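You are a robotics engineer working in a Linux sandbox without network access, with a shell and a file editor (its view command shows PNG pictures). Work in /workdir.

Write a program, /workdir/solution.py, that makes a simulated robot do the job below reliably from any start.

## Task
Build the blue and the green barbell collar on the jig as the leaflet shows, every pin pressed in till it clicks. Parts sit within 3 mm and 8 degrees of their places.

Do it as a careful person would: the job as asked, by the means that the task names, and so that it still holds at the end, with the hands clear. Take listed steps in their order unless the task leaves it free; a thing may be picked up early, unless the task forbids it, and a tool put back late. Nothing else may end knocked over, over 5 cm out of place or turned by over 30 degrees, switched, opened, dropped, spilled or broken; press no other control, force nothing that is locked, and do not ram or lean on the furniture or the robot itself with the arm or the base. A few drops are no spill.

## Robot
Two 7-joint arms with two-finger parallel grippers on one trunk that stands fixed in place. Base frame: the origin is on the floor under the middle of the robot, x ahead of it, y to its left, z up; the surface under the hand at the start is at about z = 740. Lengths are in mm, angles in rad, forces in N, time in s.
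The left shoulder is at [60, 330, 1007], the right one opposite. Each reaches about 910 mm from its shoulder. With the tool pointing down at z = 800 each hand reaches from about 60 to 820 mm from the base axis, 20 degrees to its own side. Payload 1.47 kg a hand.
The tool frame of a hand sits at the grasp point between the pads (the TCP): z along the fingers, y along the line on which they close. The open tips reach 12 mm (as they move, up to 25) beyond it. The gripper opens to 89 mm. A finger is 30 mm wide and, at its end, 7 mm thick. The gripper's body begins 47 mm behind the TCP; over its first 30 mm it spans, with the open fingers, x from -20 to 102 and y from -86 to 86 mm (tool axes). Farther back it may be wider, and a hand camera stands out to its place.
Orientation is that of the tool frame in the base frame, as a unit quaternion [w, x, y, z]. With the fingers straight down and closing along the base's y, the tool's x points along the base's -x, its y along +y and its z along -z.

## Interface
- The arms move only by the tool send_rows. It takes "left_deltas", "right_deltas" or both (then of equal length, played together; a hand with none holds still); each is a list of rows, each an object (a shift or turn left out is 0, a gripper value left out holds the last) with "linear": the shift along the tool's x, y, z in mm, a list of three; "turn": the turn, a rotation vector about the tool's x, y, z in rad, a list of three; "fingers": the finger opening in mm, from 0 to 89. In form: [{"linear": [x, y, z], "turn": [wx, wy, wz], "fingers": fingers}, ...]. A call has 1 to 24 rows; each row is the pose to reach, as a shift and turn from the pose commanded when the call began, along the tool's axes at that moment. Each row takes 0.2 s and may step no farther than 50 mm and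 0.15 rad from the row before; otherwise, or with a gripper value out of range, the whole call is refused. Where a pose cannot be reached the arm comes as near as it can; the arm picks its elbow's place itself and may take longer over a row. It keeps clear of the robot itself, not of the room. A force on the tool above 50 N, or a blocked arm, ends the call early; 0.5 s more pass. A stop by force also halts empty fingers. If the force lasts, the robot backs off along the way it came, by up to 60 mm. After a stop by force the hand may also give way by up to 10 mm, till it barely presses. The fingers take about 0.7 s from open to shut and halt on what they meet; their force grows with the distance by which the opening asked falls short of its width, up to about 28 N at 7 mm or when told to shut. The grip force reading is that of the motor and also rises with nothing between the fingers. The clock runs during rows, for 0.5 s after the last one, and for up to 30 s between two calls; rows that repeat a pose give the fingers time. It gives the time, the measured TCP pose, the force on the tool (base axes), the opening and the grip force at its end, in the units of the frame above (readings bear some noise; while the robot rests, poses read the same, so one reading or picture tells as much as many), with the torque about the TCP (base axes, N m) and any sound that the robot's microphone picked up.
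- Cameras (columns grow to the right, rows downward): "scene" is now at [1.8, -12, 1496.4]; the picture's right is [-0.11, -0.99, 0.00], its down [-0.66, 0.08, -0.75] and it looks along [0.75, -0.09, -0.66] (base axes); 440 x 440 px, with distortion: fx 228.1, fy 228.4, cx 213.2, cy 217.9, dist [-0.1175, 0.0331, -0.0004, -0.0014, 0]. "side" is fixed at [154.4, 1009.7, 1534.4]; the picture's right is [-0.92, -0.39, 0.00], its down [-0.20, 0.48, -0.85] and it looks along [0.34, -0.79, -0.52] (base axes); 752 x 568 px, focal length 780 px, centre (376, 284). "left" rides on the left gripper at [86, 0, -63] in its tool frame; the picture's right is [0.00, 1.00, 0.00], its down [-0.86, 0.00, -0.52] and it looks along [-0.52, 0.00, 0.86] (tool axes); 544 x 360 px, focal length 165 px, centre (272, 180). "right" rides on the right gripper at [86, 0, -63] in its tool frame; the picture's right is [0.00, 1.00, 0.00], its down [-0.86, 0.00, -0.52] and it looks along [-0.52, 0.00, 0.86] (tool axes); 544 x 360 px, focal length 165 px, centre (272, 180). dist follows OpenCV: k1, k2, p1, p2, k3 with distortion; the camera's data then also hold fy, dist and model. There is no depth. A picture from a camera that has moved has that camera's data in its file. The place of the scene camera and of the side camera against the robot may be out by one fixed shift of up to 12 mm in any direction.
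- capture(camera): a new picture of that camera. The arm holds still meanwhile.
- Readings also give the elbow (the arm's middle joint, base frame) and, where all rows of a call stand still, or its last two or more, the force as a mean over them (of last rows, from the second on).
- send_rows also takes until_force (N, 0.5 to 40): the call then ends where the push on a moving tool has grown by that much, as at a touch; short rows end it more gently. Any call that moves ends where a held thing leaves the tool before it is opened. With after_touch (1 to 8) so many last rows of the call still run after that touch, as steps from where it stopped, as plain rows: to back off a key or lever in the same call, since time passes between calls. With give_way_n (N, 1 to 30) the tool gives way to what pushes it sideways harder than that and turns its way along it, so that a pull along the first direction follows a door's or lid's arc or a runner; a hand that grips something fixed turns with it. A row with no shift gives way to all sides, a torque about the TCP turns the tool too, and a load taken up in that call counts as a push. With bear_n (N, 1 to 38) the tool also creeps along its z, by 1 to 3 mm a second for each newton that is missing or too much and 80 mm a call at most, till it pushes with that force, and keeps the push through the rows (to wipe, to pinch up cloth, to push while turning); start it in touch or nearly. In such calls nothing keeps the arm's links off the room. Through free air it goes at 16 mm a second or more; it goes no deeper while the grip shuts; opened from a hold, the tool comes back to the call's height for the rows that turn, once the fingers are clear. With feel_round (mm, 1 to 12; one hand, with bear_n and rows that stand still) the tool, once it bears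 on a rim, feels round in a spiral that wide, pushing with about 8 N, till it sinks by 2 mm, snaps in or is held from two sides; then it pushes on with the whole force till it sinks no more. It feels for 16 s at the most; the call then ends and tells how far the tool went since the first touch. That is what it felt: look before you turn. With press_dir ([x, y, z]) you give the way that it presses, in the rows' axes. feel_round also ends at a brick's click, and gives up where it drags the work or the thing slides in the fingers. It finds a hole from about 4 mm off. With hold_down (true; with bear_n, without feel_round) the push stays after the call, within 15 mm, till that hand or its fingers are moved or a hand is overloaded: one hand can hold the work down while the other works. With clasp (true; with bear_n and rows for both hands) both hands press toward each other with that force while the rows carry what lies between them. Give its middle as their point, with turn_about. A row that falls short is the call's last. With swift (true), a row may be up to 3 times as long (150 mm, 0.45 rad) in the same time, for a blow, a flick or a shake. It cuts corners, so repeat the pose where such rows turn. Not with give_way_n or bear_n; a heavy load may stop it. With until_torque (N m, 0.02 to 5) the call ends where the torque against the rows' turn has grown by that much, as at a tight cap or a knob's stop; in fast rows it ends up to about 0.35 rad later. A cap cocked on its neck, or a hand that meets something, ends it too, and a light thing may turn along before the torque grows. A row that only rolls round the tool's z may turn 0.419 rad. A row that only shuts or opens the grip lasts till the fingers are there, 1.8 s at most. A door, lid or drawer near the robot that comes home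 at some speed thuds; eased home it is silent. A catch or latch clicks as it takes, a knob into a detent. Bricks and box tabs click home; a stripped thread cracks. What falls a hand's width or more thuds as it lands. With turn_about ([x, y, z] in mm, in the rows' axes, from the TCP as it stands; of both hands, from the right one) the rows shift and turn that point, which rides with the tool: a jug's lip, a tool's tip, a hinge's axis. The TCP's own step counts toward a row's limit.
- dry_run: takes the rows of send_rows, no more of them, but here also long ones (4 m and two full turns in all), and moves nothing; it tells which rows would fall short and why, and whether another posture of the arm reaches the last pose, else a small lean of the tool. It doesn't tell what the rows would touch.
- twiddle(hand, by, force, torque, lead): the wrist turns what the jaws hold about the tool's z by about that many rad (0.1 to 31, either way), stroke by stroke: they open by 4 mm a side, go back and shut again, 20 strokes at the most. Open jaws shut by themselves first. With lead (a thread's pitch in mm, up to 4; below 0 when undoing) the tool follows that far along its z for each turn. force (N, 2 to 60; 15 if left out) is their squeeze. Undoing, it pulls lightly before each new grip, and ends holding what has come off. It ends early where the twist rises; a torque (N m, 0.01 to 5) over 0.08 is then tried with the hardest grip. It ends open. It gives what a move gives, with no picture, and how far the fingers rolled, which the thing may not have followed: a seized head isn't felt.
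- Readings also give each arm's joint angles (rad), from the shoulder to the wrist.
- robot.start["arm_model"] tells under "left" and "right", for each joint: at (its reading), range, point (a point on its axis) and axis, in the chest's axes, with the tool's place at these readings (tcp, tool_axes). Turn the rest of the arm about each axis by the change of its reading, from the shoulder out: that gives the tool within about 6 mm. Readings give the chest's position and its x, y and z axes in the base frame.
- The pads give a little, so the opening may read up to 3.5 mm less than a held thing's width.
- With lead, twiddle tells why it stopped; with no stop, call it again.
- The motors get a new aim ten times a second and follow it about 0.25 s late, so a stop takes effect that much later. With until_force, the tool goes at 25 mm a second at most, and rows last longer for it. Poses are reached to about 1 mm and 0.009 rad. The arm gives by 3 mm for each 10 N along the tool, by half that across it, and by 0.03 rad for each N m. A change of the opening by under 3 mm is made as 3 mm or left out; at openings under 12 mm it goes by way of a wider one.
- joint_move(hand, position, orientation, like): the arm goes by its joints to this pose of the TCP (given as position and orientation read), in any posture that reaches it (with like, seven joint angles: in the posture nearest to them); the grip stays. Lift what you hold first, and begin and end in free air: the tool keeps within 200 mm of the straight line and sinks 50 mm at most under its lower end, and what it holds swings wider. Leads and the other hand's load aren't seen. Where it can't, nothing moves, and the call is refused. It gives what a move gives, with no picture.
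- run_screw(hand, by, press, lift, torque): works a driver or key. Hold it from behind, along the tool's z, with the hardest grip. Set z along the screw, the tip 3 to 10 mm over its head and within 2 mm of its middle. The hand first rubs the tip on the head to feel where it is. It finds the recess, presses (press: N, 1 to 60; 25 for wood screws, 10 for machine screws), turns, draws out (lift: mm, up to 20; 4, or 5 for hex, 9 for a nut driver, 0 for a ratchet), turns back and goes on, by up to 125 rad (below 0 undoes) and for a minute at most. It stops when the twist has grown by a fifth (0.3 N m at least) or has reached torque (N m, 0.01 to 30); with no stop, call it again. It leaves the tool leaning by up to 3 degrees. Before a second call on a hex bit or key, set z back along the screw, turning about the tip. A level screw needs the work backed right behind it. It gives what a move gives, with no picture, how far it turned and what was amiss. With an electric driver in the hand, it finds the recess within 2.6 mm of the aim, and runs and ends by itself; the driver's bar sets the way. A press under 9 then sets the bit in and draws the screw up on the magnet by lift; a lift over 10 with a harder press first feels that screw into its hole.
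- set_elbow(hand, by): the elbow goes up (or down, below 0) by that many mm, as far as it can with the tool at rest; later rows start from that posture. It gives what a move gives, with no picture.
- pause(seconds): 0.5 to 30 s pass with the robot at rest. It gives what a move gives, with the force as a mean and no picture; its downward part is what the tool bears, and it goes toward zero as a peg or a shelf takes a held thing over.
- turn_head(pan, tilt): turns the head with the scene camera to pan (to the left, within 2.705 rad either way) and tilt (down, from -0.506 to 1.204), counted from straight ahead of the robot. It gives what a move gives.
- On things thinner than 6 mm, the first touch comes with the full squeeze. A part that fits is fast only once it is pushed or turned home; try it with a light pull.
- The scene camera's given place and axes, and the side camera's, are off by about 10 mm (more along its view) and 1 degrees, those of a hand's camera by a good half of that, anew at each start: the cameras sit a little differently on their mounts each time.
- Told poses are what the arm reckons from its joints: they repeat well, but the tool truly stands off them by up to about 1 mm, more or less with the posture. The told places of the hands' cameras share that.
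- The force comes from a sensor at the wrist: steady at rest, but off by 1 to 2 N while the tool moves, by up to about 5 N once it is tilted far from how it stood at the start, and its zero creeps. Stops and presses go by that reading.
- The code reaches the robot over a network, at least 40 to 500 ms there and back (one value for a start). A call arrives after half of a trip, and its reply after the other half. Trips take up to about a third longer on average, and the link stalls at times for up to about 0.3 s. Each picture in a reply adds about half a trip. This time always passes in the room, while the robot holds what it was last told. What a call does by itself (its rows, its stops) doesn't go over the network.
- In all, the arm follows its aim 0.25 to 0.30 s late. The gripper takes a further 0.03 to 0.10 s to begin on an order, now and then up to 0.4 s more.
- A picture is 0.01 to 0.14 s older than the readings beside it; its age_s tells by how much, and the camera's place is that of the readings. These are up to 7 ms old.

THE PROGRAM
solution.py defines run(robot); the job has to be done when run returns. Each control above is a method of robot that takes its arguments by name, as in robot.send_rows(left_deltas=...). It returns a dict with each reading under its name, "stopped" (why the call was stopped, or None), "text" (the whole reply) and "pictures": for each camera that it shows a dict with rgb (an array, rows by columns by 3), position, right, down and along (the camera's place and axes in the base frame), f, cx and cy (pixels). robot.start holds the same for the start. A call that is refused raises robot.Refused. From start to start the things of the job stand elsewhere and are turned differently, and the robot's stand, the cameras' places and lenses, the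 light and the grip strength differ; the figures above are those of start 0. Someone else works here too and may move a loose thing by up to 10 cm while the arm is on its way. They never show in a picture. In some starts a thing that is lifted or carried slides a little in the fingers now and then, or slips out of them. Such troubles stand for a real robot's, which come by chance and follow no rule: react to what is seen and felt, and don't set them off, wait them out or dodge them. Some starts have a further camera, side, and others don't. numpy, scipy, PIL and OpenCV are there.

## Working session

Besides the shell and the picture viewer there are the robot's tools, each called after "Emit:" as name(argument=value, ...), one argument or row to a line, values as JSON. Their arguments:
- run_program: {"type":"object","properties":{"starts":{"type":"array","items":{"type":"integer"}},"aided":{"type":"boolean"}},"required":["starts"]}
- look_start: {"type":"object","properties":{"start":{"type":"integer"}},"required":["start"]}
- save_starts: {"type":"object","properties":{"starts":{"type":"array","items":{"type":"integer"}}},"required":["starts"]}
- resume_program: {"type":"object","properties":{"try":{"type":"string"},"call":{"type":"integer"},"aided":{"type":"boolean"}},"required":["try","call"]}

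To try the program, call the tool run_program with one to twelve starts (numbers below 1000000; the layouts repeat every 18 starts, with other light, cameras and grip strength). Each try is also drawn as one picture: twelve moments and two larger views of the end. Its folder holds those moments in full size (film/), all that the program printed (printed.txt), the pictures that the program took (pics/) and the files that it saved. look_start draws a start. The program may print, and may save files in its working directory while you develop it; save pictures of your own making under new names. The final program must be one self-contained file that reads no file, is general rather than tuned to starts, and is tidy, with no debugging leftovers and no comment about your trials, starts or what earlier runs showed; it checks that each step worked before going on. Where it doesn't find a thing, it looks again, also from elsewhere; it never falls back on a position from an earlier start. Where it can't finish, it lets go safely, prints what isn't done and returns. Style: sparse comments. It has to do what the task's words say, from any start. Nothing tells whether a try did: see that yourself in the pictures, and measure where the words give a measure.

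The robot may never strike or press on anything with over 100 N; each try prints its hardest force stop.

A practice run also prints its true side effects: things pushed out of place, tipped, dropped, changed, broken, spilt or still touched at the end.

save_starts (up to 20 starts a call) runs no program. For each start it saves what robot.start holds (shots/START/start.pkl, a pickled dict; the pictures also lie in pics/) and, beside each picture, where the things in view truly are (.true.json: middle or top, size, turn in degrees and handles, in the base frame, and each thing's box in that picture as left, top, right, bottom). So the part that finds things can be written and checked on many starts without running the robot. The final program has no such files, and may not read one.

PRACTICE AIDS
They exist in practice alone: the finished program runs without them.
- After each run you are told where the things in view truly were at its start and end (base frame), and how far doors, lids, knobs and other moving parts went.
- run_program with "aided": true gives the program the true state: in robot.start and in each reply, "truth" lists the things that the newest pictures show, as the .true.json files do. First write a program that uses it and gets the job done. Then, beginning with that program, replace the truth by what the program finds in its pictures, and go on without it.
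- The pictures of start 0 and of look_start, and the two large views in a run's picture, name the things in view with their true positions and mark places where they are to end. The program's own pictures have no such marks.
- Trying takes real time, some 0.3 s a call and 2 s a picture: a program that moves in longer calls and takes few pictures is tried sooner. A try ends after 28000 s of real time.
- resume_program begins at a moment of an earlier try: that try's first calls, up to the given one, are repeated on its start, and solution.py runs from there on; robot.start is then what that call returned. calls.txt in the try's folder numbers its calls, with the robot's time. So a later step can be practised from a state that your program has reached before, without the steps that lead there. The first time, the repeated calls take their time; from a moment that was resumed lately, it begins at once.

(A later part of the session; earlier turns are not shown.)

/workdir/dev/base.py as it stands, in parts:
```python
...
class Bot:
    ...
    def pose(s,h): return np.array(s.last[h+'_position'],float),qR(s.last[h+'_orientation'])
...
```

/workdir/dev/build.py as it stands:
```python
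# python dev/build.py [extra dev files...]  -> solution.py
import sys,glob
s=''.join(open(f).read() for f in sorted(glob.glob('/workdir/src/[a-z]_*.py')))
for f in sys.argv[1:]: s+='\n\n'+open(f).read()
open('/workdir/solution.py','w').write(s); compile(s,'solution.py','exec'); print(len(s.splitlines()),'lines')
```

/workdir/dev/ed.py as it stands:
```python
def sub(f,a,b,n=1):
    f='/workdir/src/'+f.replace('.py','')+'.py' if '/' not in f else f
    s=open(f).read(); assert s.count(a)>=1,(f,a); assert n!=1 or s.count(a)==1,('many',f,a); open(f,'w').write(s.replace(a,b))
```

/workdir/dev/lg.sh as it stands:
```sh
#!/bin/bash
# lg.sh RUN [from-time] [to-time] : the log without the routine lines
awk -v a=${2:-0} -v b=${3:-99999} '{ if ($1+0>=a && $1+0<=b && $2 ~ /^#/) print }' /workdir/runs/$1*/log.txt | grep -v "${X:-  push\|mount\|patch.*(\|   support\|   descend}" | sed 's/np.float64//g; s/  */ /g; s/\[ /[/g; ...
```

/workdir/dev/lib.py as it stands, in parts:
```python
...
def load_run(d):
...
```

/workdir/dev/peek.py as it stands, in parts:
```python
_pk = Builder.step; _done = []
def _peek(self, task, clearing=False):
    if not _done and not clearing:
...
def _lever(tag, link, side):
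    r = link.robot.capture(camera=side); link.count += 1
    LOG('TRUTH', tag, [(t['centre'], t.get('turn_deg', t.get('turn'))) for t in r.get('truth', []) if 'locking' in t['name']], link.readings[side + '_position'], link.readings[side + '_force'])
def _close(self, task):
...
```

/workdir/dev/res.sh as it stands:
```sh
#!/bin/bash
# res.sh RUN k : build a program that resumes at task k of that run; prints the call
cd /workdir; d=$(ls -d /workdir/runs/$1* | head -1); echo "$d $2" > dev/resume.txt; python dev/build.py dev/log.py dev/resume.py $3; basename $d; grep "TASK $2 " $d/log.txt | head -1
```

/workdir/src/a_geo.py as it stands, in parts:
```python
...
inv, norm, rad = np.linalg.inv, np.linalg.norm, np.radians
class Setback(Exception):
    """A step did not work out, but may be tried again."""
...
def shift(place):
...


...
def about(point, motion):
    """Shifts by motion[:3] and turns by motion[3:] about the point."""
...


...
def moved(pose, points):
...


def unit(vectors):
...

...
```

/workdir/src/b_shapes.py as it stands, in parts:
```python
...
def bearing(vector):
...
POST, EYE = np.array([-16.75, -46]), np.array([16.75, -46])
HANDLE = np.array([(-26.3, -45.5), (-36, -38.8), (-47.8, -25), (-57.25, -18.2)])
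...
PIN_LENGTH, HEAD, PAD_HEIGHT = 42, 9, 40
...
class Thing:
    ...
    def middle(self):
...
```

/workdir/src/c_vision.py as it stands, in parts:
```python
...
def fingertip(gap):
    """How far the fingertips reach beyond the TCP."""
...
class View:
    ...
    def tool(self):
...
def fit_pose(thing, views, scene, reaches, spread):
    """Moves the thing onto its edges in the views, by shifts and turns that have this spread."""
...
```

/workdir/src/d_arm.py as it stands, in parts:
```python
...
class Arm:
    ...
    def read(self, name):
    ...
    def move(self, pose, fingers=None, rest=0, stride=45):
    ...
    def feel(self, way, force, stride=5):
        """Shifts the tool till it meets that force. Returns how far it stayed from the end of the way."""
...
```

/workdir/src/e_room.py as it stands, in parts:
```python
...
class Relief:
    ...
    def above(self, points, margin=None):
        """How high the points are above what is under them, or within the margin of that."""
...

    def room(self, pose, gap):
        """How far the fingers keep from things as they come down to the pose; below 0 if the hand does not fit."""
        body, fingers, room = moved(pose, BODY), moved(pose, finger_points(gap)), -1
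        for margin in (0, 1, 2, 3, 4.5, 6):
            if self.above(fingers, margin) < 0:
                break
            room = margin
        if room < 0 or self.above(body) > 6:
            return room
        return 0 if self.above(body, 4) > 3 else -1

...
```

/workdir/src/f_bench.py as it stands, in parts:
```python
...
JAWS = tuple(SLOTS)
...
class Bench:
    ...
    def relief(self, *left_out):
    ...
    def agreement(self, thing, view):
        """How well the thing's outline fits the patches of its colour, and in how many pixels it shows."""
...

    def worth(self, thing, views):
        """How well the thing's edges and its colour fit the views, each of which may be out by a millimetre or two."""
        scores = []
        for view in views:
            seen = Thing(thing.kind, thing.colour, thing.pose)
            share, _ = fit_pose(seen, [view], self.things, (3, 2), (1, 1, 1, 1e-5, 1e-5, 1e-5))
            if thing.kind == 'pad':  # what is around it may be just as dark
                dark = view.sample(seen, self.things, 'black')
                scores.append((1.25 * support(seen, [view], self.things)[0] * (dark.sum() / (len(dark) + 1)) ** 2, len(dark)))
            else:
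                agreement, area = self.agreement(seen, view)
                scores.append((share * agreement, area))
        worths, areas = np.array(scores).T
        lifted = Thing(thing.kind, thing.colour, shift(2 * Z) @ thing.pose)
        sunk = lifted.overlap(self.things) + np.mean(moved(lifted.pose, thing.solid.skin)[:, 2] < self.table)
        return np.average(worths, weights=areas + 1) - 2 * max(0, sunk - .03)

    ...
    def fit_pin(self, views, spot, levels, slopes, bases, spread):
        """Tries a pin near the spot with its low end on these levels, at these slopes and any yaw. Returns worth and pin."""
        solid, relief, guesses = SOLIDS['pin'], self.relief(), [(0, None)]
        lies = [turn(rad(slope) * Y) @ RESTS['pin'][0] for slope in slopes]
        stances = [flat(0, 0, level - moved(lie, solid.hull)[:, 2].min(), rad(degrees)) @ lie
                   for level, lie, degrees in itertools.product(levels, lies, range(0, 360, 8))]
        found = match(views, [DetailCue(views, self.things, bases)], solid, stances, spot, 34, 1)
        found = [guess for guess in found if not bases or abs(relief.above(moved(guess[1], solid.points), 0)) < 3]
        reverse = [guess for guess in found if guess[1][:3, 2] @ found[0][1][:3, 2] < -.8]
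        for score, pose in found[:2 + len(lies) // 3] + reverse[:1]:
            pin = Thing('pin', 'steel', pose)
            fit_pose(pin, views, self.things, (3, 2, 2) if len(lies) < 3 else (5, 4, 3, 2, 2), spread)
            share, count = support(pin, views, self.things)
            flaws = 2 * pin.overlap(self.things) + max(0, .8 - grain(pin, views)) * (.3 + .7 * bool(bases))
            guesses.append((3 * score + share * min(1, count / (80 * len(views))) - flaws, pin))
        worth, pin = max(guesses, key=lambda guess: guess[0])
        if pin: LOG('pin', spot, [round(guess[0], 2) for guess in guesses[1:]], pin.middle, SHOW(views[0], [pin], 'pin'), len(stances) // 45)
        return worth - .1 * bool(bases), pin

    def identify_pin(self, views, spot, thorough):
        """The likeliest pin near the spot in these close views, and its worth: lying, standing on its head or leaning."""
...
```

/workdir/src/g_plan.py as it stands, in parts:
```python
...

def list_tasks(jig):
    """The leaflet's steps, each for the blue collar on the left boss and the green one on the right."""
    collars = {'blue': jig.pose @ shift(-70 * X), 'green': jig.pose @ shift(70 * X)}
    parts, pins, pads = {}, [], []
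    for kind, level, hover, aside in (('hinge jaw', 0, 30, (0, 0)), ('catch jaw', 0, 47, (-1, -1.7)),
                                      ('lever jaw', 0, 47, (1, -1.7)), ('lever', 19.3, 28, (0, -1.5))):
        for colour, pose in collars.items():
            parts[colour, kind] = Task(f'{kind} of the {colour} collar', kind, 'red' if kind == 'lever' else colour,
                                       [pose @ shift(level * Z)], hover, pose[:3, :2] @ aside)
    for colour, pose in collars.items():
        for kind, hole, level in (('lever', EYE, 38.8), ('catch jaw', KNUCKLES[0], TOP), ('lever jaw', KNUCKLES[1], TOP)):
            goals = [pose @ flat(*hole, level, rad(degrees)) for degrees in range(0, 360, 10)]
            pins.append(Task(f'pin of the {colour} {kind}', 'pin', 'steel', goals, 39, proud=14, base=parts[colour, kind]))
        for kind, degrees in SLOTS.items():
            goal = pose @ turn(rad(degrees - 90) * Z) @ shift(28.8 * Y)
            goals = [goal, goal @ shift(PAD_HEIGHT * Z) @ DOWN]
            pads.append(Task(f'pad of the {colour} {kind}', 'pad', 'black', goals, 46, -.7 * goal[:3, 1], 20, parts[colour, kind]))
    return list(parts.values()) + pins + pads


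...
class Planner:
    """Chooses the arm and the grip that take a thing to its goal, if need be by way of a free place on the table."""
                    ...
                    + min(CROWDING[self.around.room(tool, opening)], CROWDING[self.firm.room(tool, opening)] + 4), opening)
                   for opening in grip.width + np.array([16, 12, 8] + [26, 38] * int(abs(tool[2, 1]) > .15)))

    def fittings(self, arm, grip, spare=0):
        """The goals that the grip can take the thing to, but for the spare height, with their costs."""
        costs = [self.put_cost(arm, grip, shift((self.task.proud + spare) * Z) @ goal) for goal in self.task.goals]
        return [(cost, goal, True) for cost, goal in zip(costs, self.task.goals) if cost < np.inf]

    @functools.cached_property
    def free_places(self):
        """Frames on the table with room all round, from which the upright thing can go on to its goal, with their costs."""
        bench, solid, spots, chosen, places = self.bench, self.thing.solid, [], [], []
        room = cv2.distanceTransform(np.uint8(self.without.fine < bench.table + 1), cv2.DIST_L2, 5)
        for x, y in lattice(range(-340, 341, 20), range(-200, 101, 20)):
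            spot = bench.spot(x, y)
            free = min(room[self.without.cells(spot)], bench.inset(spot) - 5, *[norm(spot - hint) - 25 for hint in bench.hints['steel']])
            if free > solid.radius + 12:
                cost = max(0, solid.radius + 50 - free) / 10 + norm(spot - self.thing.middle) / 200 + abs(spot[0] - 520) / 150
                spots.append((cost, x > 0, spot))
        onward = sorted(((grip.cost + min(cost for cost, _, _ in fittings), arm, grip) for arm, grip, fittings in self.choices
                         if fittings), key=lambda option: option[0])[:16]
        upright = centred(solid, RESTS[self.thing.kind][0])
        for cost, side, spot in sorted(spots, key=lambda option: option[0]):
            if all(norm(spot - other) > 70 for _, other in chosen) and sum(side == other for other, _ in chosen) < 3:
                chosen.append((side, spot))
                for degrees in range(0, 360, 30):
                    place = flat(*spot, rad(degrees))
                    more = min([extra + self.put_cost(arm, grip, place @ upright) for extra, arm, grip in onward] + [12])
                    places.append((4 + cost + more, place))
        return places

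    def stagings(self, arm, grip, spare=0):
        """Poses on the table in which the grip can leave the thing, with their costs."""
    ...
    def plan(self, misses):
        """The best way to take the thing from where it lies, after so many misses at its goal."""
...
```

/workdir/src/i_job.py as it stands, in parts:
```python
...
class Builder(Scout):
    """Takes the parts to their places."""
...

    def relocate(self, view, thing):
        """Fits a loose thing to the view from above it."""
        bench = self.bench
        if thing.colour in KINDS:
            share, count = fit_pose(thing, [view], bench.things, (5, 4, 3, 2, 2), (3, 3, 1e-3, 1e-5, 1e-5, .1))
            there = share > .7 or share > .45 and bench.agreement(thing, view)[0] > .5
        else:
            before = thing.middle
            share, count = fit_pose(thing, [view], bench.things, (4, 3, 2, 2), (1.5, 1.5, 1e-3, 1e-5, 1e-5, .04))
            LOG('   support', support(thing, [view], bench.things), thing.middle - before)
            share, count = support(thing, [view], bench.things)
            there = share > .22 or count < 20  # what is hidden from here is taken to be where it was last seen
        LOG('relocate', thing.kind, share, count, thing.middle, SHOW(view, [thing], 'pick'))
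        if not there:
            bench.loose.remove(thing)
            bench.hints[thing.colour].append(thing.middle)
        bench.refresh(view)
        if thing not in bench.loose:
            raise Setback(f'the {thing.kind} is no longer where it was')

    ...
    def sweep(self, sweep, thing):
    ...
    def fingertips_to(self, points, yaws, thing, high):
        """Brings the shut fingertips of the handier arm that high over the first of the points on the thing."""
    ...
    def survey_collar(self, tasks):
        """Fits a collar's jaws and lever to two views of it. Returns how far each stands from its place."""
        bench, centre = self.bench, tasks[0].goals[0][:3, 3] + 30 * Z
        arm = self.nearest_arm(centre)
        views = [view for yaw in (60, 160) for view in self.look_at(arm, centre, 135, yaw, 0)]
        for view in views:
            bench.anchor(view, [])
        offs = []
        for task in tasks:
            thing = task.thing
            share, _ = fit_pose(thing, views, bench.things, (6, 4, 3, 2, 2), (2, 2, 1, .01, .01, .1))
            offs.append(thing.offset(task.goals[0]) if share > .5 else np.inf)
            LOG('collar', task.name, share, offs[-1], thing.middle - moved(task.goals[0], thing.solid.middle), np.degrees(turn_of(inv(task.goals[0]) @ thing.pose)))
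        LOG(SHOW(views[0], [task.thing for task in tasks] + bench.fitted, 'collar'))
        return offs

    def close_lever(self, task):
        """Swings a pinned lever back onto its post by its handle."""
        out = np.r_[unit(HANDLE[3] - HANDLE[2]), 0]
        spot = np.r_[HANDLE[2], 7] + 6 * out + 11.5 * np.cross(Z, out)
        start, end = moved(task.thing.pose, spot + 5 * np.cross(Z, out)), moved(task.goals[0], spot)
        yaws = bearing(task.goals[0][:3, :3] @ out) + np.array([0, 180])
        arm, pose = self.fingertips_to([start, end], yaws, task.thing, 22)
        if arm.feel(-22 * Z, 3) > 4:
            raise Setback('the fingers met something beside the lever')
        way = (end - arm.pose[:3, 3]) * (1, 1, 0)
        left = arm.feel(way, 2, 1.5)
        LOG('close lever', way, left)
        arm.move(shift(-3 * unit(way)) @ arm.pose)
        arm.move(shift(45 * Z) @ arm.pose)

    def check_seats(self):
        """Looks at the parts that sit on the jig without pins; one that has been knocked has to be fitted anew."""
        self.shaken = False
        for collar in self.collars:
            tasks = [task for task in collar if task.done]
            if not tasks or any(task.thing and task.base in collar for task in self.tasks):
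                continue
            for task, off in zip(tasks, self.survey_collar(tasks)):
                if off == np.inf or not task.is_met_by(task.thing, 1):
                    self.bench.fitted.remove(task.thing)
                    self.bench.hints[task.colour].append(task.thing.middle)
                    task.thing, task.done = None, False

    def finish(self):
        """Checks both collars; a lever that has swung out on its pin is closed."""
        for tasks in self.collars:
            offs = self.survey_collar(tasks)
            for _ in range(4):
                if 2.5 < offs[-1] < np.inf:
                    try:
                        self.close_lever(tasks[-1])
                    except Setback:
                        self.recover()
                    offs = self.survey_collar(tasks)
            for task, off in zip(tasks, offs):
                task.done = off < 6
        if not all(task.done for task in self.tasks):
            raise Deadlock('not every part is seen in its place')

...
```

```bash
cd /workdir; cat > /tmp/e3.py <<'EOF'
exec(open('/workdir/dev/ed.py').read())
sub('g_plan', '''    @functools.cached_property
    def pushes(self):
        """Straight ways for the shut fingertips that take the thing nearer to such a place: cost, start and shift."""
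        thing, cells, body = self.thing, self.bare.cells, moved(self.thing.pose, self.thing.solid.hull)
        centre = moved(thing.pose, HEAD / 2 * Z) if thing.kind == 'pin' else thing.middle
        centre[2] = max(self.bench.table, body[:, 2].min())
        room = cv2.distanceTransform(np.uint8(self.bare.fine < centre[2] + 2), cv2.DIST_L2, 5)
''', '''    @functools.cached_property
    def pushes(self):
        """A pin is pushed by its head, by either end if it leans, and toppled by its tip if it stands."""
        thing = self.thing
        if thing.kind != 'pin':
            return self.pushes_at(np.r_[thing.middle[:2], moved(thing.pose, thing.solid.hull)[:, 2].min()])
        head, tip = moved(thing.pose, np.outer((HEAD / 2, HEAD - PIN_LENGTH), Z)) - np.outer((6, 9), Z)
        ends = [tip] if thing.pose[2, 2] < -.95 else [head] if abs(thing.pose[2, 2]) < .25 else [head, tip]
        return [push for end in ends for push in self.pushes_at(end)]

    def pushes_at(self, centre):
        """Straight ways for the shut fingertips that take this point nearer to such a place: cost, start and shift."""
        cells, body = self.bare.cells, moved(self.thing.pose, self.thing.solid.points)
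        centre[2] = max(centre[2], self.bench.table, body[:, 2].min())
        body = body[body[:, 2] > centre[2] - 5]
        room = cv2.distanceTransform(np.uint8(self.bare.fine < centre[2] + 2), cv2.DIST_L2, 5)
''')
sub('f_bench', """        found = [guess for guess in found if not bases or abs(relief.above(moved(guess[1], solid.points), 0)) < 3]
""", """        found = [guess for guess in found if not bases or relief.bears(moved(guess[1], solid.points), len(lies) > 1)]
""")
sub('f_bench', "        return worth - .1 * bool(bases), pin", "        return worth - .1 * bool(bases) - .1 * (len(lies) > 1), pin")
sub('e_room', '''    def room(self, pose, gap):''', '''    def bears(self, points, leaning):
        """Whether a thing with these points rests on what is under it, and if it leans, also on something higher."""
        upper = points[points[:, 2] > points[:, 2].min() + 4]
        return abs(self.above(points, 0)) < 3 and (not leaning or self.above(upper, 2) < 2)

    def room(self, pose, gap):''')
EOF
python /tmp/e3.py; cat > /tmp/t2.py <<'EOF'
exec(open('/workdir/dev/lib.py').read())
def SHOW(*a): return ''
def LOG(*a): pass
b,V,out=load_run(glob.glob('/workdir/runs/028*')[0]); S=out['shows']
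b.fitted=[t for t in b.loose if t.kind in JAWS+('lever',) or t.kind=='pin' and t.middle[2]>778 and t.pose[2,2]>.99]; b.loose=[t for t in b.loose if t.kind=='pad']
tasks=list_tasks(b.jig); arms=[V[2].arm.link and Arm(V[2].arm.link,s) for s in ('left','right')]
for k in (1,72):
    p=Thing(*S[k][2][0]); b.loose.append(p); t=time.time(); P=Planner(b,arms,tasks[12],p,[]); pl=P.plan(0); sw=P.sweep()
    print(p.middle,p.pose[:3,2],pl and pl.cost,len(P.pushes),sw and (sw.cost,sw.arm.side,moved(sw.tool,fingertip(0)*Z),sw.tool[:3,2],sw.way),time.time()-t); b.loose.remove(p)
for k in (69,72,76,78,80,83,85):
    n=S[k][0]; W=[V[n],V[n+1]]; spot=Thing(*S[k][2][0]).middle
    w,p=b.identify_pin(W,spot,True); print('==',k,round(w,2),p and p.middle,p and p.pose[:3,2])
EOF
python /tmp/t2.py | sed 's/np.float64//g; s/array//g' | cut -c1-220;  python /tmp/t1.py | head -9
```

```text
[ 609.6  -318.09  753.41] [ 0. -0. -1.] None 80 ((7.84826671492595), 'right', ([ 590.66, -317.93,  774.06]), ([-0., -0., -1.]), ([36.  , -0.09,  0.  ])) 1.888770580291748
[369.56   0.93 756.48] [ 0.66 -0.49  0.57] None 116 ((12.158195123519794), 'right', ([361.42, -26.66, 756.46]), ([ 0., -0., -1.]), ([  0.25, 100.  ,   0.  ])) 2.500946521759033
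== 69 0.85 [369.51   0.57 755.61] [ 0.65 -0.48  0.59]
== 72 1.17 [369.56   0.93 756.46] [ 0.66 -0.49  0.57]
== 76 0.45 [511.37 -44.64 773.81] [0.38 0.25 0.89]
== 78 0.55 [ 511.7  -174.86  773.58] [ 0.35 -0.38  0.86]
== 80 0.6 [ 510.99 -175.73  773.2 ] [ 0.26 -0.47  0.85]
== 83 0.44 [511.31 -39.14 772.22] [-0.21  0.51  0.83]
== 85 0.53 [ 510.82 -174.29  772.68] [ 0.27 -0.45  0.85]
== (2, 3) 1.39 [ 609.59 -317.96  753.3 ] [ 0. -0. -1.] 0.5
== (5, 6) 1.31 [ 609.4  -318.21  752.78] [ 0. -0. -1.] 0.5
== (10, 11) 0.75 [369.41   0.56 755.62] [ 0.65 -0.49  0.58] 4.6
== (11, 12) 1.01 [369.48   0.74 756.6 ] [ 0.67 -0.5   0.55] 4.6
== (10, 12) 0.85 [369.27   0.36 757.07] [ 0.68 -0.5   0.54] 4.7
== (13, 14) 0.78 [369.61  -0.32 756.33] [ 0.65 -0.44  0.62] 4.8
== (14, 15) 1.1 [369.42   0.17 756.55] [ 0.65 -0.48  0.59] 4.8
== (10, 14) 0.87 [369.06  -0.27 756.02] [ 0.63 -0.51  0.58] 4.8
== (16, 17) 0.79 [369.69   0.86 756.16] [ 0.65 -0.48  0.59] 4.6
```

```bash
cd /workdir; sed -i "s/t.get('turn_deg', t.get('turn'))/t['yaw']/" dev/peek.py; dev/res.sh 026_start26 12 dev/peek.py
```

```text
2497 lines
026_start26
2421 #1415 TASK 12 pin of the green catch jaw real 2396 rss 353
```

Emit:
resume_program(
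  try="026_start26",
  call=1415,
  aided=true,
)

```text
start 26: the program ran to its end; ended at 3089 s after 374 calls; force stops 0; side effects: none; picture: runs/029_start26/film.png
truly, at the start (base frame, mm): hinge jaw middle [673.0, 180.0, 760.0], turned -46.0 degrees; catch jaw middle [580.0, 103.0, 760.0], turned 27.0 degrees; lever jaw middle [554.0, 219.0, 760.0], turned -69.0 degrees; locking lever middle [448.0, 133.0, 750.0], turned 132.0 degrees; rubber pad middle [387.0, 12.0, 760.0], turned 0.0 degrees; rubber pad middle [387.0, -34.0, 760.0], turned 0.0 degrees; rubber pad middle [387.0, -80.0, 760.0], turned 0.0 degrees; hinge jaw middle [505.0, -299.0, 760.0], turned 52.0 degrees; catch jaw middle [355.0, -435.0, 760.0], turned -7.0 degrees; lever jaw middle [433.0, -421.0, 760.0], turned 164.0 degrees; locking lever middle [370.0, -299.0, 750.0], turned -33.0 degrees; rubber pad middle [387.0, -126.0, 760.0], turned 0.0 degrees; rubber pad middle [387.0, -172.0, 760.0], turned 0.0 degrees; rubber pad middle [387.0, -218.0, 760.0], turned 0.0 degrees; hinge pin middle [493.0, 38.0, 745.0], turned -101.0 degrees; hinge pin middle [665.0, -172.0, 745.0], turned 57.0 degrees
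truly, at the end (base frame, mm): hinge jaw middle [601.0, -33.0, 770.0], turned -90.0 degrees; catch jaw middle [562.0, -9.0, 770.0], turned -90.0 degrees; lever jaw middle [563.0, -56.0, 770.0], turned -90.0 degrees; locking lever middle [533.0, -14.0, 780.0], turned -78.0 degrees; rubber pad middle [387.0, 12.0, 760.0], turned -1.0 degrees; rubber pad middle [387.0, -34.0, 760.0], turned 0.0 degrees; rubber pad middle [387.0, -80.0, 760.0], turned 0.0 degrees; hinge jaw middle [601.0, -172.0, 770.0], turned -90.0 degrees; catch jaw middle [563.0, -149.0, 770.0], turned -90.0 degrees; lever jaw middle [563.0, -196.0, 770.0], turned -90.0 degrees; locking lever middle [539.0, -155.0, 780.0], turned -89.0 degrees; rubber pad middle [387.0, -126.0, 760.0], turned 0.0 degrees; rubber pad middle [387.0, -172.0, 760.0], turned 0.0 degrees; rubber pad middle [387.0, -218.0, 760.0], turned 0.0 degrees; hinge pin middle [596.0, -136.0, 779.0], turned -5.0 degrees; hinge pin middle [596.0, -209.0, 778.0], turned -16.0 degrees
Stopped: not every part is seen in its place. Not done: lever of the blue collar.
```

```bash
cd /workdir; X="  push\|mount\|   support\|worth\|inspect\|probe\|base\|touch\|placed\|patch\|collar.*jaw\|descend\|deliver\|relocate" W=190 dev/lg.sh 029 0 4000 | head -80
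```

```text
2421 #1415 TASK 12 pin of the green catch jaw real 0 rss 101
2439 #1425 pin [613. -322. 744.] [(0.23), (0.24), (0.2)] [618.9 -313.8 745.1] S0 1
2439 #1425 pin [613. -322. 744.] [(1.5), (1.48)] [609.4 -317.9 753.3] S1 1
2439 #1425 pin [613. -322. 744.] [(0.02), (-0.06), (-0.06)] [641.2 -327.5 745.1] S2 1
2439 #1427 SWEEP right 7.85 [36. -0.1 0.] lean 0.0
2460 #1439 swept 36.0 -0.4 S3
2474 #1449 pin [636.8 -317.9 753.3] [(1.35), (1.23), (0.86)] [635.8 -315.5 745.1] S4 1
2474 #1449 pin [636.8 -317.9 753.3] [(0.1), (0.61), (0.61)] [667.8 -318.6 745.1] S5 1
2474 #1451 PLAN pin of the green catch jaw right 2.4 True opening 27.8 lean 28.0 56.0
2498 #1463 grip pin gap 11.6 width 11.8 miss [0.2 0.1 -1.2] [-0.1 0.4 -2.]
2552 #1497 > heard: snap
2555 #1499 pressed 0.19 1
2555 #1499 TASK 13 pin of the green lever jaw real 122 rss 229
2572 #1508 pin [359. 8. 744.] [(-0.03), (-0.37), (0.33)] [360.3 6.1 745.1] S8 1
2572 #1508 pin [359. 8. 744.] [(0.64), (0.42), (0.42)] [365.2 0.7 760.5] S9 1
2572 #1508 pin [359. 8. 744.] [(0.91), (0.7), (0.52), (0.43), (0.42), (0.49), (-0.04)] [369.7 0.6 755.8] S10 24
2681 #1576 glints [(0.55, ([359., 8., 744.])), (0.51, ([445., -252., 744.])), (0.5, ([723., -322., 744.])), (0.43, ([691., -290., 744.])), (0.42, ([691., -104., 744.])), (0.42, ([719., 112.,
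2704 #1587 pin [506.7 -175.7 752.] [(0.49), (0.31), (0.31)] [505.1 -186. 753.8] S11 2
2704 #1587 pin [506.7 -175.7 752.] [(0.74), (0.71), (0.56), (0.47), (0.56), (0.71), (0.2)] [511.7 -173.1 772.9] S12 24
2725 #1596 pin [506.7 -37.7 752.] [(0.5), (-1.03), (-0.15)] [507.6 -20.3 753.5] S13 2
2725 #1596 pin [506.7 -37.7 752.] [(0.15), (0.45), (0.66), (0.28), (0.42), (0.59), (-0.18)] [512.8 -37.1 774.1] S14 24
2746 #1605 pin [602.7 -235.7 752.] [(-0.74), (0.12), (0.19)] [574.1 -260.9 745.1] S15 1
2746 #1605 pin [602.7 -235.7 752.] [(0.61), (0.61), (0.52), (0.34), (0.54), (0.55), (0.52)] [587.9 -223.2 762.2] S16 24
2768 #1614 pin [358.7 8.3 743.6] [(-0.05), (-0.18), (0.18)] [362.3 5.2 745.1] S17 1
2768 #1614 pin [358.7 8.3 743.6] [(0.71), (0.51), (0.51)] [365.2 -1.2 760.3] S18 1
2768 #1614 pin [358.7 8.3 743.6] [(0.89), (0.97), (0.78), (0.67), (0.58), (0.75), (0.53)] [369.8 0.5 756.] S19 24
2788 #1623 pin [369.8 0.5 756.] [(-0.16), (0.47), (0.47)] [354.3 12.1 745.1] S20 1
2788 #1623 pin [369.8 0.5 756.] [(0.39), (0.71), (0.71)] [371. -1.1 760.4] S21 1
2788 #1623 pin [369.8 0.5 756.] [(1.39), (1.23), (1.12), (1.14), (0.8), (0.62), (0.52)] [369.5 0.8 756.3] S22 24
2788 #1623 pin [369.8 0.5 756.] [(0.15), (0.27), (-1.41)] [356.6 21.5 745.1] S23 1
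2788 #1625 SWEEP right 12.04 [0.2 100. 0.] lean 0.0
2826 #1639 swept 100.0 0.8 S24
2854 #1653 pin [369.7 91. 756.3] [(0.55), (0.24), (0.24)] [362.8 56.3 745.1] S25 1
2854 #1653 pin [369.7 91. 756.3] [(0.42), (0.47)] [374. 58.3 753.4] S26 1
2875 #1665 glints [(0.71, ([363., 42., 744.])), (0.35, ([661., -160., 744.])), (0.31, ([481., -20., 744.])), (0.72, ([509., -32., 752.])), (0.5, ([507., -172., 752.])), (0.46, ([537., 10., 7
2894 #1674 pin [508.7 -31.7 752.] [(0.4), (-0.18), (-0.18)] [506.2 -21.9 753.5] S27 2
2894 #1674 pin [508.7 -31.7 752.] [(0.47), (0.55), (0.71), (-0.92), (0.35), (0.42)] [511. -29.6 774.6] S28 24
2914 #1682 pin [362.7 42.3 743.6] [(1.18), (0.95), (0.67)] [364.6 38.6 745.1] S29 1
2914 #1682 pin [362.7 42.3 743.6] [(0.2), (0.19), (-0.33)] [352.9 8.1 745.1] S30 1
2914 #1684 SWEEP left 10.26 [28.1 48.4 0.] lean 0.0
2940 #1698 swept 56.0 -0.59 S31
2957 #1709 pin [388.5 79.7 745.1] [(1.27), (1.11), (0.77)] [385.9 80.1 745.1] S32 1
2957 #1709 pin [388.5 79.7 745.1] [(-0.12), (-0.06), (0.19)] [368.7 65.8 745.1] S33 1
2970 #1715 PLAN pin of the green lever jaw right 1.1 True opening 27.8 lean 32.0 52.0
2992 #1728 grip pin gap 11.6 width 11.8 miss [1. 0.1 -0.5] [-0.9 0.3 -2.5]
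2993 #1730 bring in [50. 0. 0.]
3054 #1768 > heard: snap
3057 #1770 pressed -0.37 1
3068 #1778 collar lever of the blue collar 0.39 inf [0.5 -0.1 0.6] [-1.1 0.2 -0.6]
3068 #1778 S36
3081 #1786 collar lever of the green collar 0.79 1.95 [-0.5 0.1 0.7] [-0.8 0.4 1.4]
3081 #1786 S37
3081 #1786 Traceback (most recent call last):
3081 #1786 PRINT Stopped: not every part is seen in its place. Not done: lever of the blue collar.
3089 #1789 END real 546.85 rss 290
```

```bash
cd /workdir; cat > /tmp/e4.py <<'EOF'
exec(open('/workdir/dev/ed.py').read())
sub('i_job', '''            thing = task.thing
            share, _ = fit_pose(thing, views, bench.things, (6, 4, 3, 2, 2), (2, 2, 1, .01, .01, .1))
''', '''            thing = task.thing
            if task.kind == 'lever' and self.is_pinned(tasks):
                bench.choose_pose(thing, [swung(task.goals[0], degrees) for degrees in range(0, 151, 3)], views)
            share, _ = fit_pose(thing, views, bench.things, (6, 4, 3, 2, 2), (2, 2, 1, .01, .01, .1))
''')
sub('i_job', '''    def relocate(self, view, thing):''', '''    def is_pinned(self, collar):
        return any(task.thing and task.base in collar for task in self.tasks)

    def relocate(self, view, thing):''')
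sub('i_job', "            if not tasks or any(task.thing and task.base in collar for task in self.tasks):", "            if not tasks or self.is_pinned(collar):")
s=open('/workdir/src/i_job.py').read()
a=s.index("    def close_lever("); b=s.index("    def check_seats(")
s=s[:a]+'''    def close_lever(self, task):
        """Swings a pinned lever back by its handle, onto its post or at least towards it."""
        out = np.r_[unit(HANDLE[3] - HANDLE[2]), 0]
        spot, goal = np.r_[HANDLE[2], 9] + 13 * out + 12 * np.cross(Z, out), task.goals[0]
        goal = swung(goal, max(0, bearing((inv(goal) @ task.thing.pose)[:3, 0]) - 25))
        start, end = moved(task.thing.pose, spot + 6 * np.cross(Z, out)), moved(goal, spot)
        arm, _ = self.fingertips_to([start, end], bearing(goal[:3, :3] @ out) + np.array([0, 180]), task.thing, 22)
        if arm.feel(-22 * Z, 3) > 4:
            raise Setback('the fingers met something beside the lever')
        way = (end - arm.pose[:3, 3]) * (1, 1, 0)
        left = arm.feel(way, 3, 1.5)
        LOG('close lever', way, left)
        arm.move(shift(-5 * unit(way)) @ arm.pose, stride=1, rest=1)
        arm.move(shift(45 * Z) @ arm.pose, stride=10)

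'''+s[b:]
open('/workdir/src/i_job.py','w').write(s)
sub('i_job', '''            for _ in range(4):
                if 2.5 < offs[-1] < np.inf:''', '''            for _ in range(7):
                if 3.3 < offs[-1] < np.inf:''')
sub('f_bench', '''    def worth(self, thing, views):''', '''    def choose_pose(self, thing, poses, views):
        """Gives the thing the pose in which its outline fits the patches of its colour best."""
        def fit(pose):
            thing.pose = pose
            return sum(self.agreement(thing, view)[0] for view in views)
        thing.pose = max(poses, key=fit)

    def worth(self, thing, views):''')
sub('g_plan', '''def list_tasks(jig):''', '''def swung(lever, degrees):
    """A lever's pose, opened by that much on its pin."""
    return lever @ about(np.r_[EYE, 0], np.r_[0 * X, rad(degrees) * Z])


def list_tasks(jig):''')
EOF
python /tmp/e4.py; cat >> dev/peek.py <<'EOF'
def _peek2(self, task, clearing=False):
    for t in self.tasks: t.done = True
    return _pk(self, task, clearing) if clearing else True
Builder.step = _peek2
EOF
dev/res.sh 026_start26 12 dev/peek.py
```

```text
2518 lines
026_start26
2421 #1415 TASK 12 pin of the green catch jaw real 2396 rss 353
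```

Emit:
resume_program(
  try="026_start26",
  call=1415,
  aided=true,
)

```text
start 26: the program ran to its end; ended at 2500 s after 42 calls; force stops 0; side effects: none; picture: runs/030_start26/film.png
truly, at the start (base frame, mm): hinge jaw middle [673.0, 180.0, 760.0], turned -46.0 degrees; catch jaw middle [580.0, 103.0, 760.0], turned 27.0 degrees; lever jaw middle [554.0, 219.0, 760.0], turned -69.0 degrees; locking lever middle [448.0, 133.0, 750.0], turned 132.0 degrees; rubber pad middle [387.0, 12.0, 760.0], turned 0.0 degrees; rubber pad middle [387.0, -34.0, 760.0], turned 0.0 degrees; rubber pad middle [387.0, -80.0, 760.0], turned 0.0 degrees; hinge jaw middle [505.0, -299.0, 760.0], turned 52.0 degrees; catch jaw middle [355.0, -435.0, 760.0], turned -7.0 degrees; lever jaw middle [433.0, -421.0, 760.0], turned 164.0 degrees; locking lever middle [370.0, -299.0, 750.0], turned -33.0 degrees; rubber pad middle [387.0, -126.0, 760.0], turned 0.0 degrees; rubber pad middle [387.0, -172.0, 760.0], turned 0.0 degrees; rubber pad middle [387.0, -218.0, 760.0], turned 0.0 degrees; hinge pin middle [493.0, 38.0, 745.0], turned -101.0 degrees; hinge pin middle [665.0, -172.0, 745.0], turned 57.0 degrees
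truly, at the end (base frame, mm): hinge jaw middle [601.0, -33.0, 770.0], turned -91.0 degrees; catch jaw middle [563.0, -9.0, 770.0], turned -90.0 degrees; lever jaw middle [562.0, -56.0, 770.0], turned -90.0 degrees; locking lever middle [540.0, -15.0, 780.0], turned -93.0 degrees; rubber pad middle [386.0, 12.0, 760.0], turned 0.0 degrees; rubber pad middle [387.0, -34.0, 760.0], turned 0.0 degrees; rubber pad middle [387.0, -80.0, 760.0], turned 0.0 degrees; hinge jaw middle [601.0, -172.0, 770.0], turned -90.0 degrees; catch jaw middle [563.0, -149.0, 770.0], turned -90.0 degrees; lever jaw middle [563.0, -196.0, 770.0], turned -89.0 degrees; locking lever middle [539.0, -154.0, 780.0], turned -88.0 degrees; rubber pad middle [387.0, -126.0, 760.0], turned 0.0 degrees; rubber pad middle [387.0, -172.0, 760.0], turned 0.0 degrees; rubber pad middle [387.0, -218.0, 760.0], turned 0.0 degrees; hinge pin middle [611.0, -318.0, 761.0], turned -69.0 degrees; hinge pin middle [365.0, 5.0, 754.0], turned 118.0 degrees
```

```bash
cd /workdir; X="  push\|collar.*jaw" W=220 dev/lg.sh 030 0 4000 | head -60
```

```text
2438 #1424 collar lever of the blue collar 0.79 17.29 [-7.1 -0.3 0.1] [-0.4 0.4 12.1]
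2438 #1424 S0
2449 #1432 TRUTH feel [-0. -0. -22.] [([533.0, -14.0, 780.0], -78.0), ([539.0, -154.0, 780.0], -88.0)] [525.1, 35.0, 803.6] [-1.2, 1.3, -2.0]
2454 #1434 TRUTH feel [23.5 -3.6 -0.] [([540.0, -16.0, 780.0], -94.0), ([539.0, -154.0, 780.0], -88.0)] [546.4, 32.6, 804.0] [-2.3, 1.6, -1.9]
2454 #1434 close lever [23.5 -3.6 -0.] 2.32
2457 #1436 TRUTH move [([540.0, -15.0, 780.0], -93.0), ([539.0, -154.0, 780.0], -88.0)] [542.0, 33.3, 803.7] [-1.2, 1.4, -2.2]
2460 #1438 TRUTH move [([540.0, -15.0, 780.0], -93.0), ([539.0, -154.0, 780.0], -88.0)] [542.0, 32.8, 848.9] [-1.2, 1.1, -2.5]
2473 #1446 collar lever of the blue collar 0.76 2.88 [0.3 -0.6 0.2] [-0.4 0.3 -2.5]
2473 #1446 S1
2488 #1454 collar lever of the green collar 0.81 2.79 [-0.6 0.2 0.8] [-0.4 0.5 2.1]
2488 #1454 S2
2499 #1457 END real 59.38 rss 228
```

```bash
cd /workdir; cat > /tmp/e5.py <<'EOF'
exec(open('/workdir/dev/ed.py').read())
sub('i_job', "        arm, _ = self.fingertips_to([start, end], bearing", "        arm, pose = self.fingertips_to([start, end], bearing")
sub('i_job', "        way = (end - arm.pose[:3, 3]) * (1, 1, 0)\n        left = arm.feel(way, 3, 1.5)", "        way = (end - start + (pose - arm.pose)[:3, 3]) * (1, 1, 0)\n        left = arm.feel(way, 3, 1.5)")
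EOF
python /tmp/e5.py; dev/res.sh 026_start26 12 dev/peek.py
```

```text
2518 lines
026_start26
2421 #1415 TASK 12 pin of the green catch jaw real 2396 rss 353
```

Emit:
resume_program(
  try="026_start26",
  call=1415,
  aided=true,
)

```text
start 26: the program ran to its end; ended at 2500 s after 41 calls; force stops 0; side effects: none; picture: runs/031_start26/film.png
truly, at the start (base frame, mm): hinge jaw middle [673.0, 180.0, 760.0], turned -46.0 degrees; catch jaw middle [580.0, 103.0, 760.0], turned 27.0 degrees; lever jaw middle [554.0, 219.0, 760.0], turned -69.0 degrees; locking lever middle [448.0, 133.0, 750.0], turned 132.0 degrees; rubber pad middle [387.0, 12.0, 760.0], turned 0.0 degrees; rubber pad middle [387.0, -34.0, 760.0], turned 0.0 degrees; rubber pad middle [387.0, -80.0, 760.0], turned 0.0 degrees; hinge jaw middle [505.0, -299.0, 760.0], turned 52.0 degrees; catch jaw middle [355.0, -435.0, 760.0], turned -7.0 degrees; lever jaw middle [433.0, -421.0, 760.0], turned 164.0 degrees; locking lever middle [370.0, -299.0, 750.0], turned -33.0 degrees; rubber pad middle [387.0, -126.0, 760.0], turned 0.0 degrees; rubber pad middle [387.0, -172.0, 760.0], turned 0.0 degrees; rubber pad middle [387.0, -218.0, 760.0], turned 0.0 degrees; hinge pin middle [493.0, 38.0, 745.0], turned -101.0 degrees; hinge pin middle [665.0, -172.0, 745.0], turned 57.0 degrees
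truly, at the end (base frame, mm): hinge jaw middle [601.0, -33.0, 770.0], turned -91.0 degrees; catch jaw middle [563.0, -9.0, 770.0], turned -90.0 degrees; lever jaw middle [562.0, -56.0, 770.0], turned -90.0 degrees; locking lever middle [540.0, -15.0, 780.0], turned -93.0 degrees; rubber pad middle [386.0, 12.0, 760.0], turned 0.0 degrees; rubber pad middle [387.0, -34.0, 760.0], turned 0.0 degrees; rubber pad middle [387.0, -80.0, 760.0], turned 0.0 degrees; hinge jaw middle [601.0, -172.0, 770.0], turned -90.0 degrees; catch jaw middle [563.0, -149.0, 770.0], turned -90.0 degrees; lever jaw middle [563.0, -196.0, 770.0], turned -89.0 degrees; locking lever middle [539.0, -154.0, 780.0], turned -88.0 degrees; rubber pad middle [387.0, -126.0, 760.0], turned 0.0 degrees; rubber pad middle [387.0, -172.0, 760.0], turned 0.0 degrees; rubber pad middle [387.0, -218.0, 760.0], turned 0.0 degrees; hinge pin middle [611.0, -318.0, 761.0], turned -69.0 degrees; hinge pin middle [365.0, 5.0, 754.0], turned 118.0 degrees
```

```bash
cd /workdir; X="  push\|collar.*jaw" W=220 dev/lg.sh 031 0 4000 | head -60
```

```text
2438 #1424 collar lever of the blue collar 0.79 17.26 [-7.1 -0.2 -0.] [-0.4 0.5 12.]
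2438 #1424 S0
2450 #1431 TRUTH feel [-0. -0. -22.] [([533.0, -14.0, 780.0], -79.0), ([539.0, -154.0, 780.0], -88.0)] [525.8, 35.3, 803.2] [-1.4, 1.5, -2.1]
2455 #1433 TRUTH feel [22.8 -3.9 -0.] [([540.0, -16.0, 780.0], -93.0), ([539.0, -154.0, 780.0], -88.0)] [546.0, 32.2, 803.7] [-2.0, 1.7, -2.1]
2455 #1433 close lever [22.8 -3.9 -0.] 2.66
2458 #1435 TRUTH move [([540.0, -15.0, 780.0], -93.0), ([539.0, -154.0, 780.0], -88.0)] [541.1, 32.3, 803.6] [-0.9, 1.4, -2.4]
2460 #1437 TRUTH move [([540.0, -15.0, 780.0], -93.0), ([539.0, -154.0, 780.0], -88.0)] [540.9, 32.4, 848.7] [-1.5, 1.2, -2.3]
2473 #1445 collar lever of the blue collar 0.77 2.81 [0.2 -0.6 0.2] [-0.3 0.4 -2.5]
2473 #1445 S1
2488 #1453 collar lever of the green collar 0.8 2.74 [-0.7 0.2 0.6] [-0.3 0.5 2.1]
2488 #1453 S2
2500 #1456 END real 59.1 rss 228
```

```bash
cd /workdir; ls runs/031_start26/pics | grep png | head -20; sed -n 1,94p src/a_geo.py | grep -n "DOWN\|def " | head -30
```

```text
1497_right.png
1501_right.png
1508_right.png
1510_right.png
1512_right.png
1514_right.png
1518_right.png
1522_right.png
1526_right.png
1530_right.png
33:def frame(axes, place):
39:def shift(place):
43:def turn(vector):
47:def flat(x, y, z, yaw):
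51:def about(point, motion):
56:def turn_of(pose):
60:def moved(pose, points):
64:def unit(vectors):
68:def wrap(angle):
72:def swing(start, end):
80:def lattice(*spans):
84:def round_kernel(radius):
88:def directions(count):
94:DOWN = turn(np.pi * Y)
```

```bash
cd /workdir; python - <<'EOF'
import cv2,numpy as np
ims=[cv2.resize(cv2.imread(f'/workdir/runs/031_start26/pics/{n}_right.png')[60:330,130:410],None,fx=2,fy=2,interpolation=cv2.INTER_CUBIC) for n in (1508,1510,1514)]
cv2.imwrite('/workdir/v/a.png',np.clip(np.hstack(ims)*1.6,0,255).astype(np.uint8))
EOF
```

```text
(no output)
```

View /workdir/v/a.png

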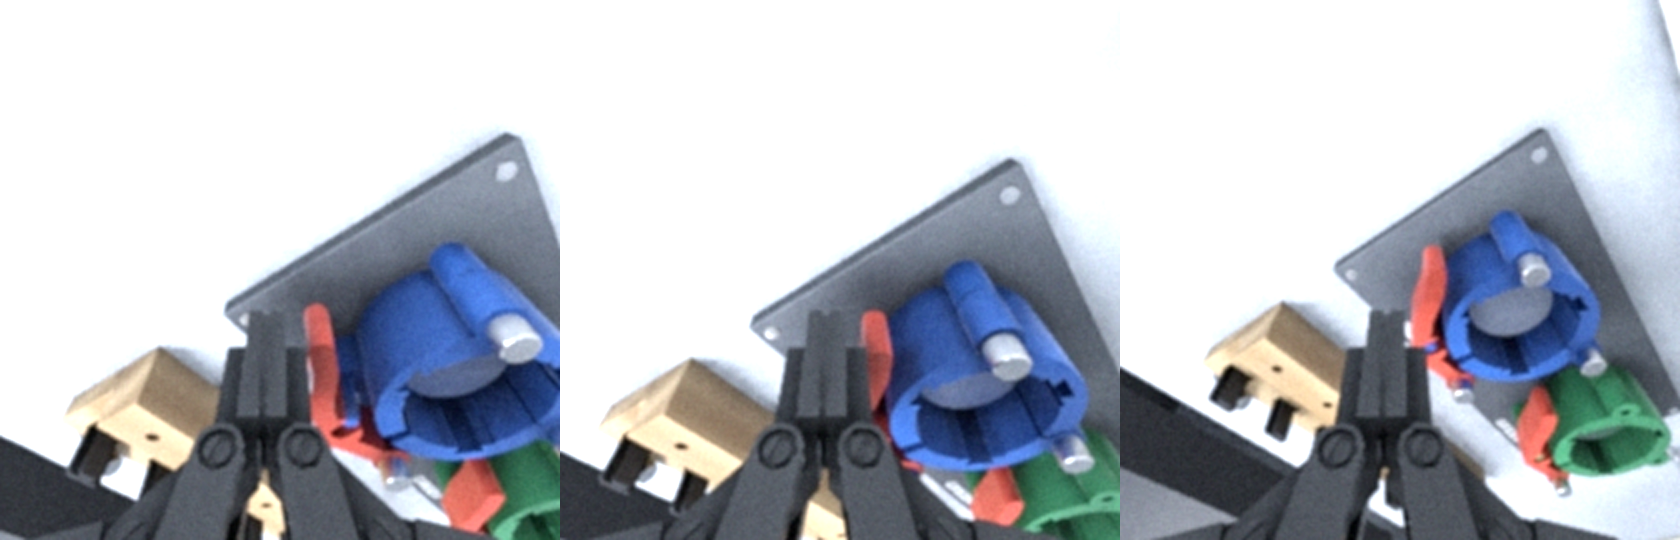

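```bash
cd /workdir; sed -i 's/+ 13 \* out + 12 \* np.cross(Z, out)/+ 13 * out + 15.5 * np.cross(Z, out)/' src/i_job.py; grep -n "15.5" src/i_job.py; python dev/build.py dev/log.py; cp -r src bak/src_032
```

```text
367:        spot, goal = np.r_[HANDLE[2], 9] + 13 * out + 15.5 * np.cross(Z, out), task.goals[0]
2464 lines
```

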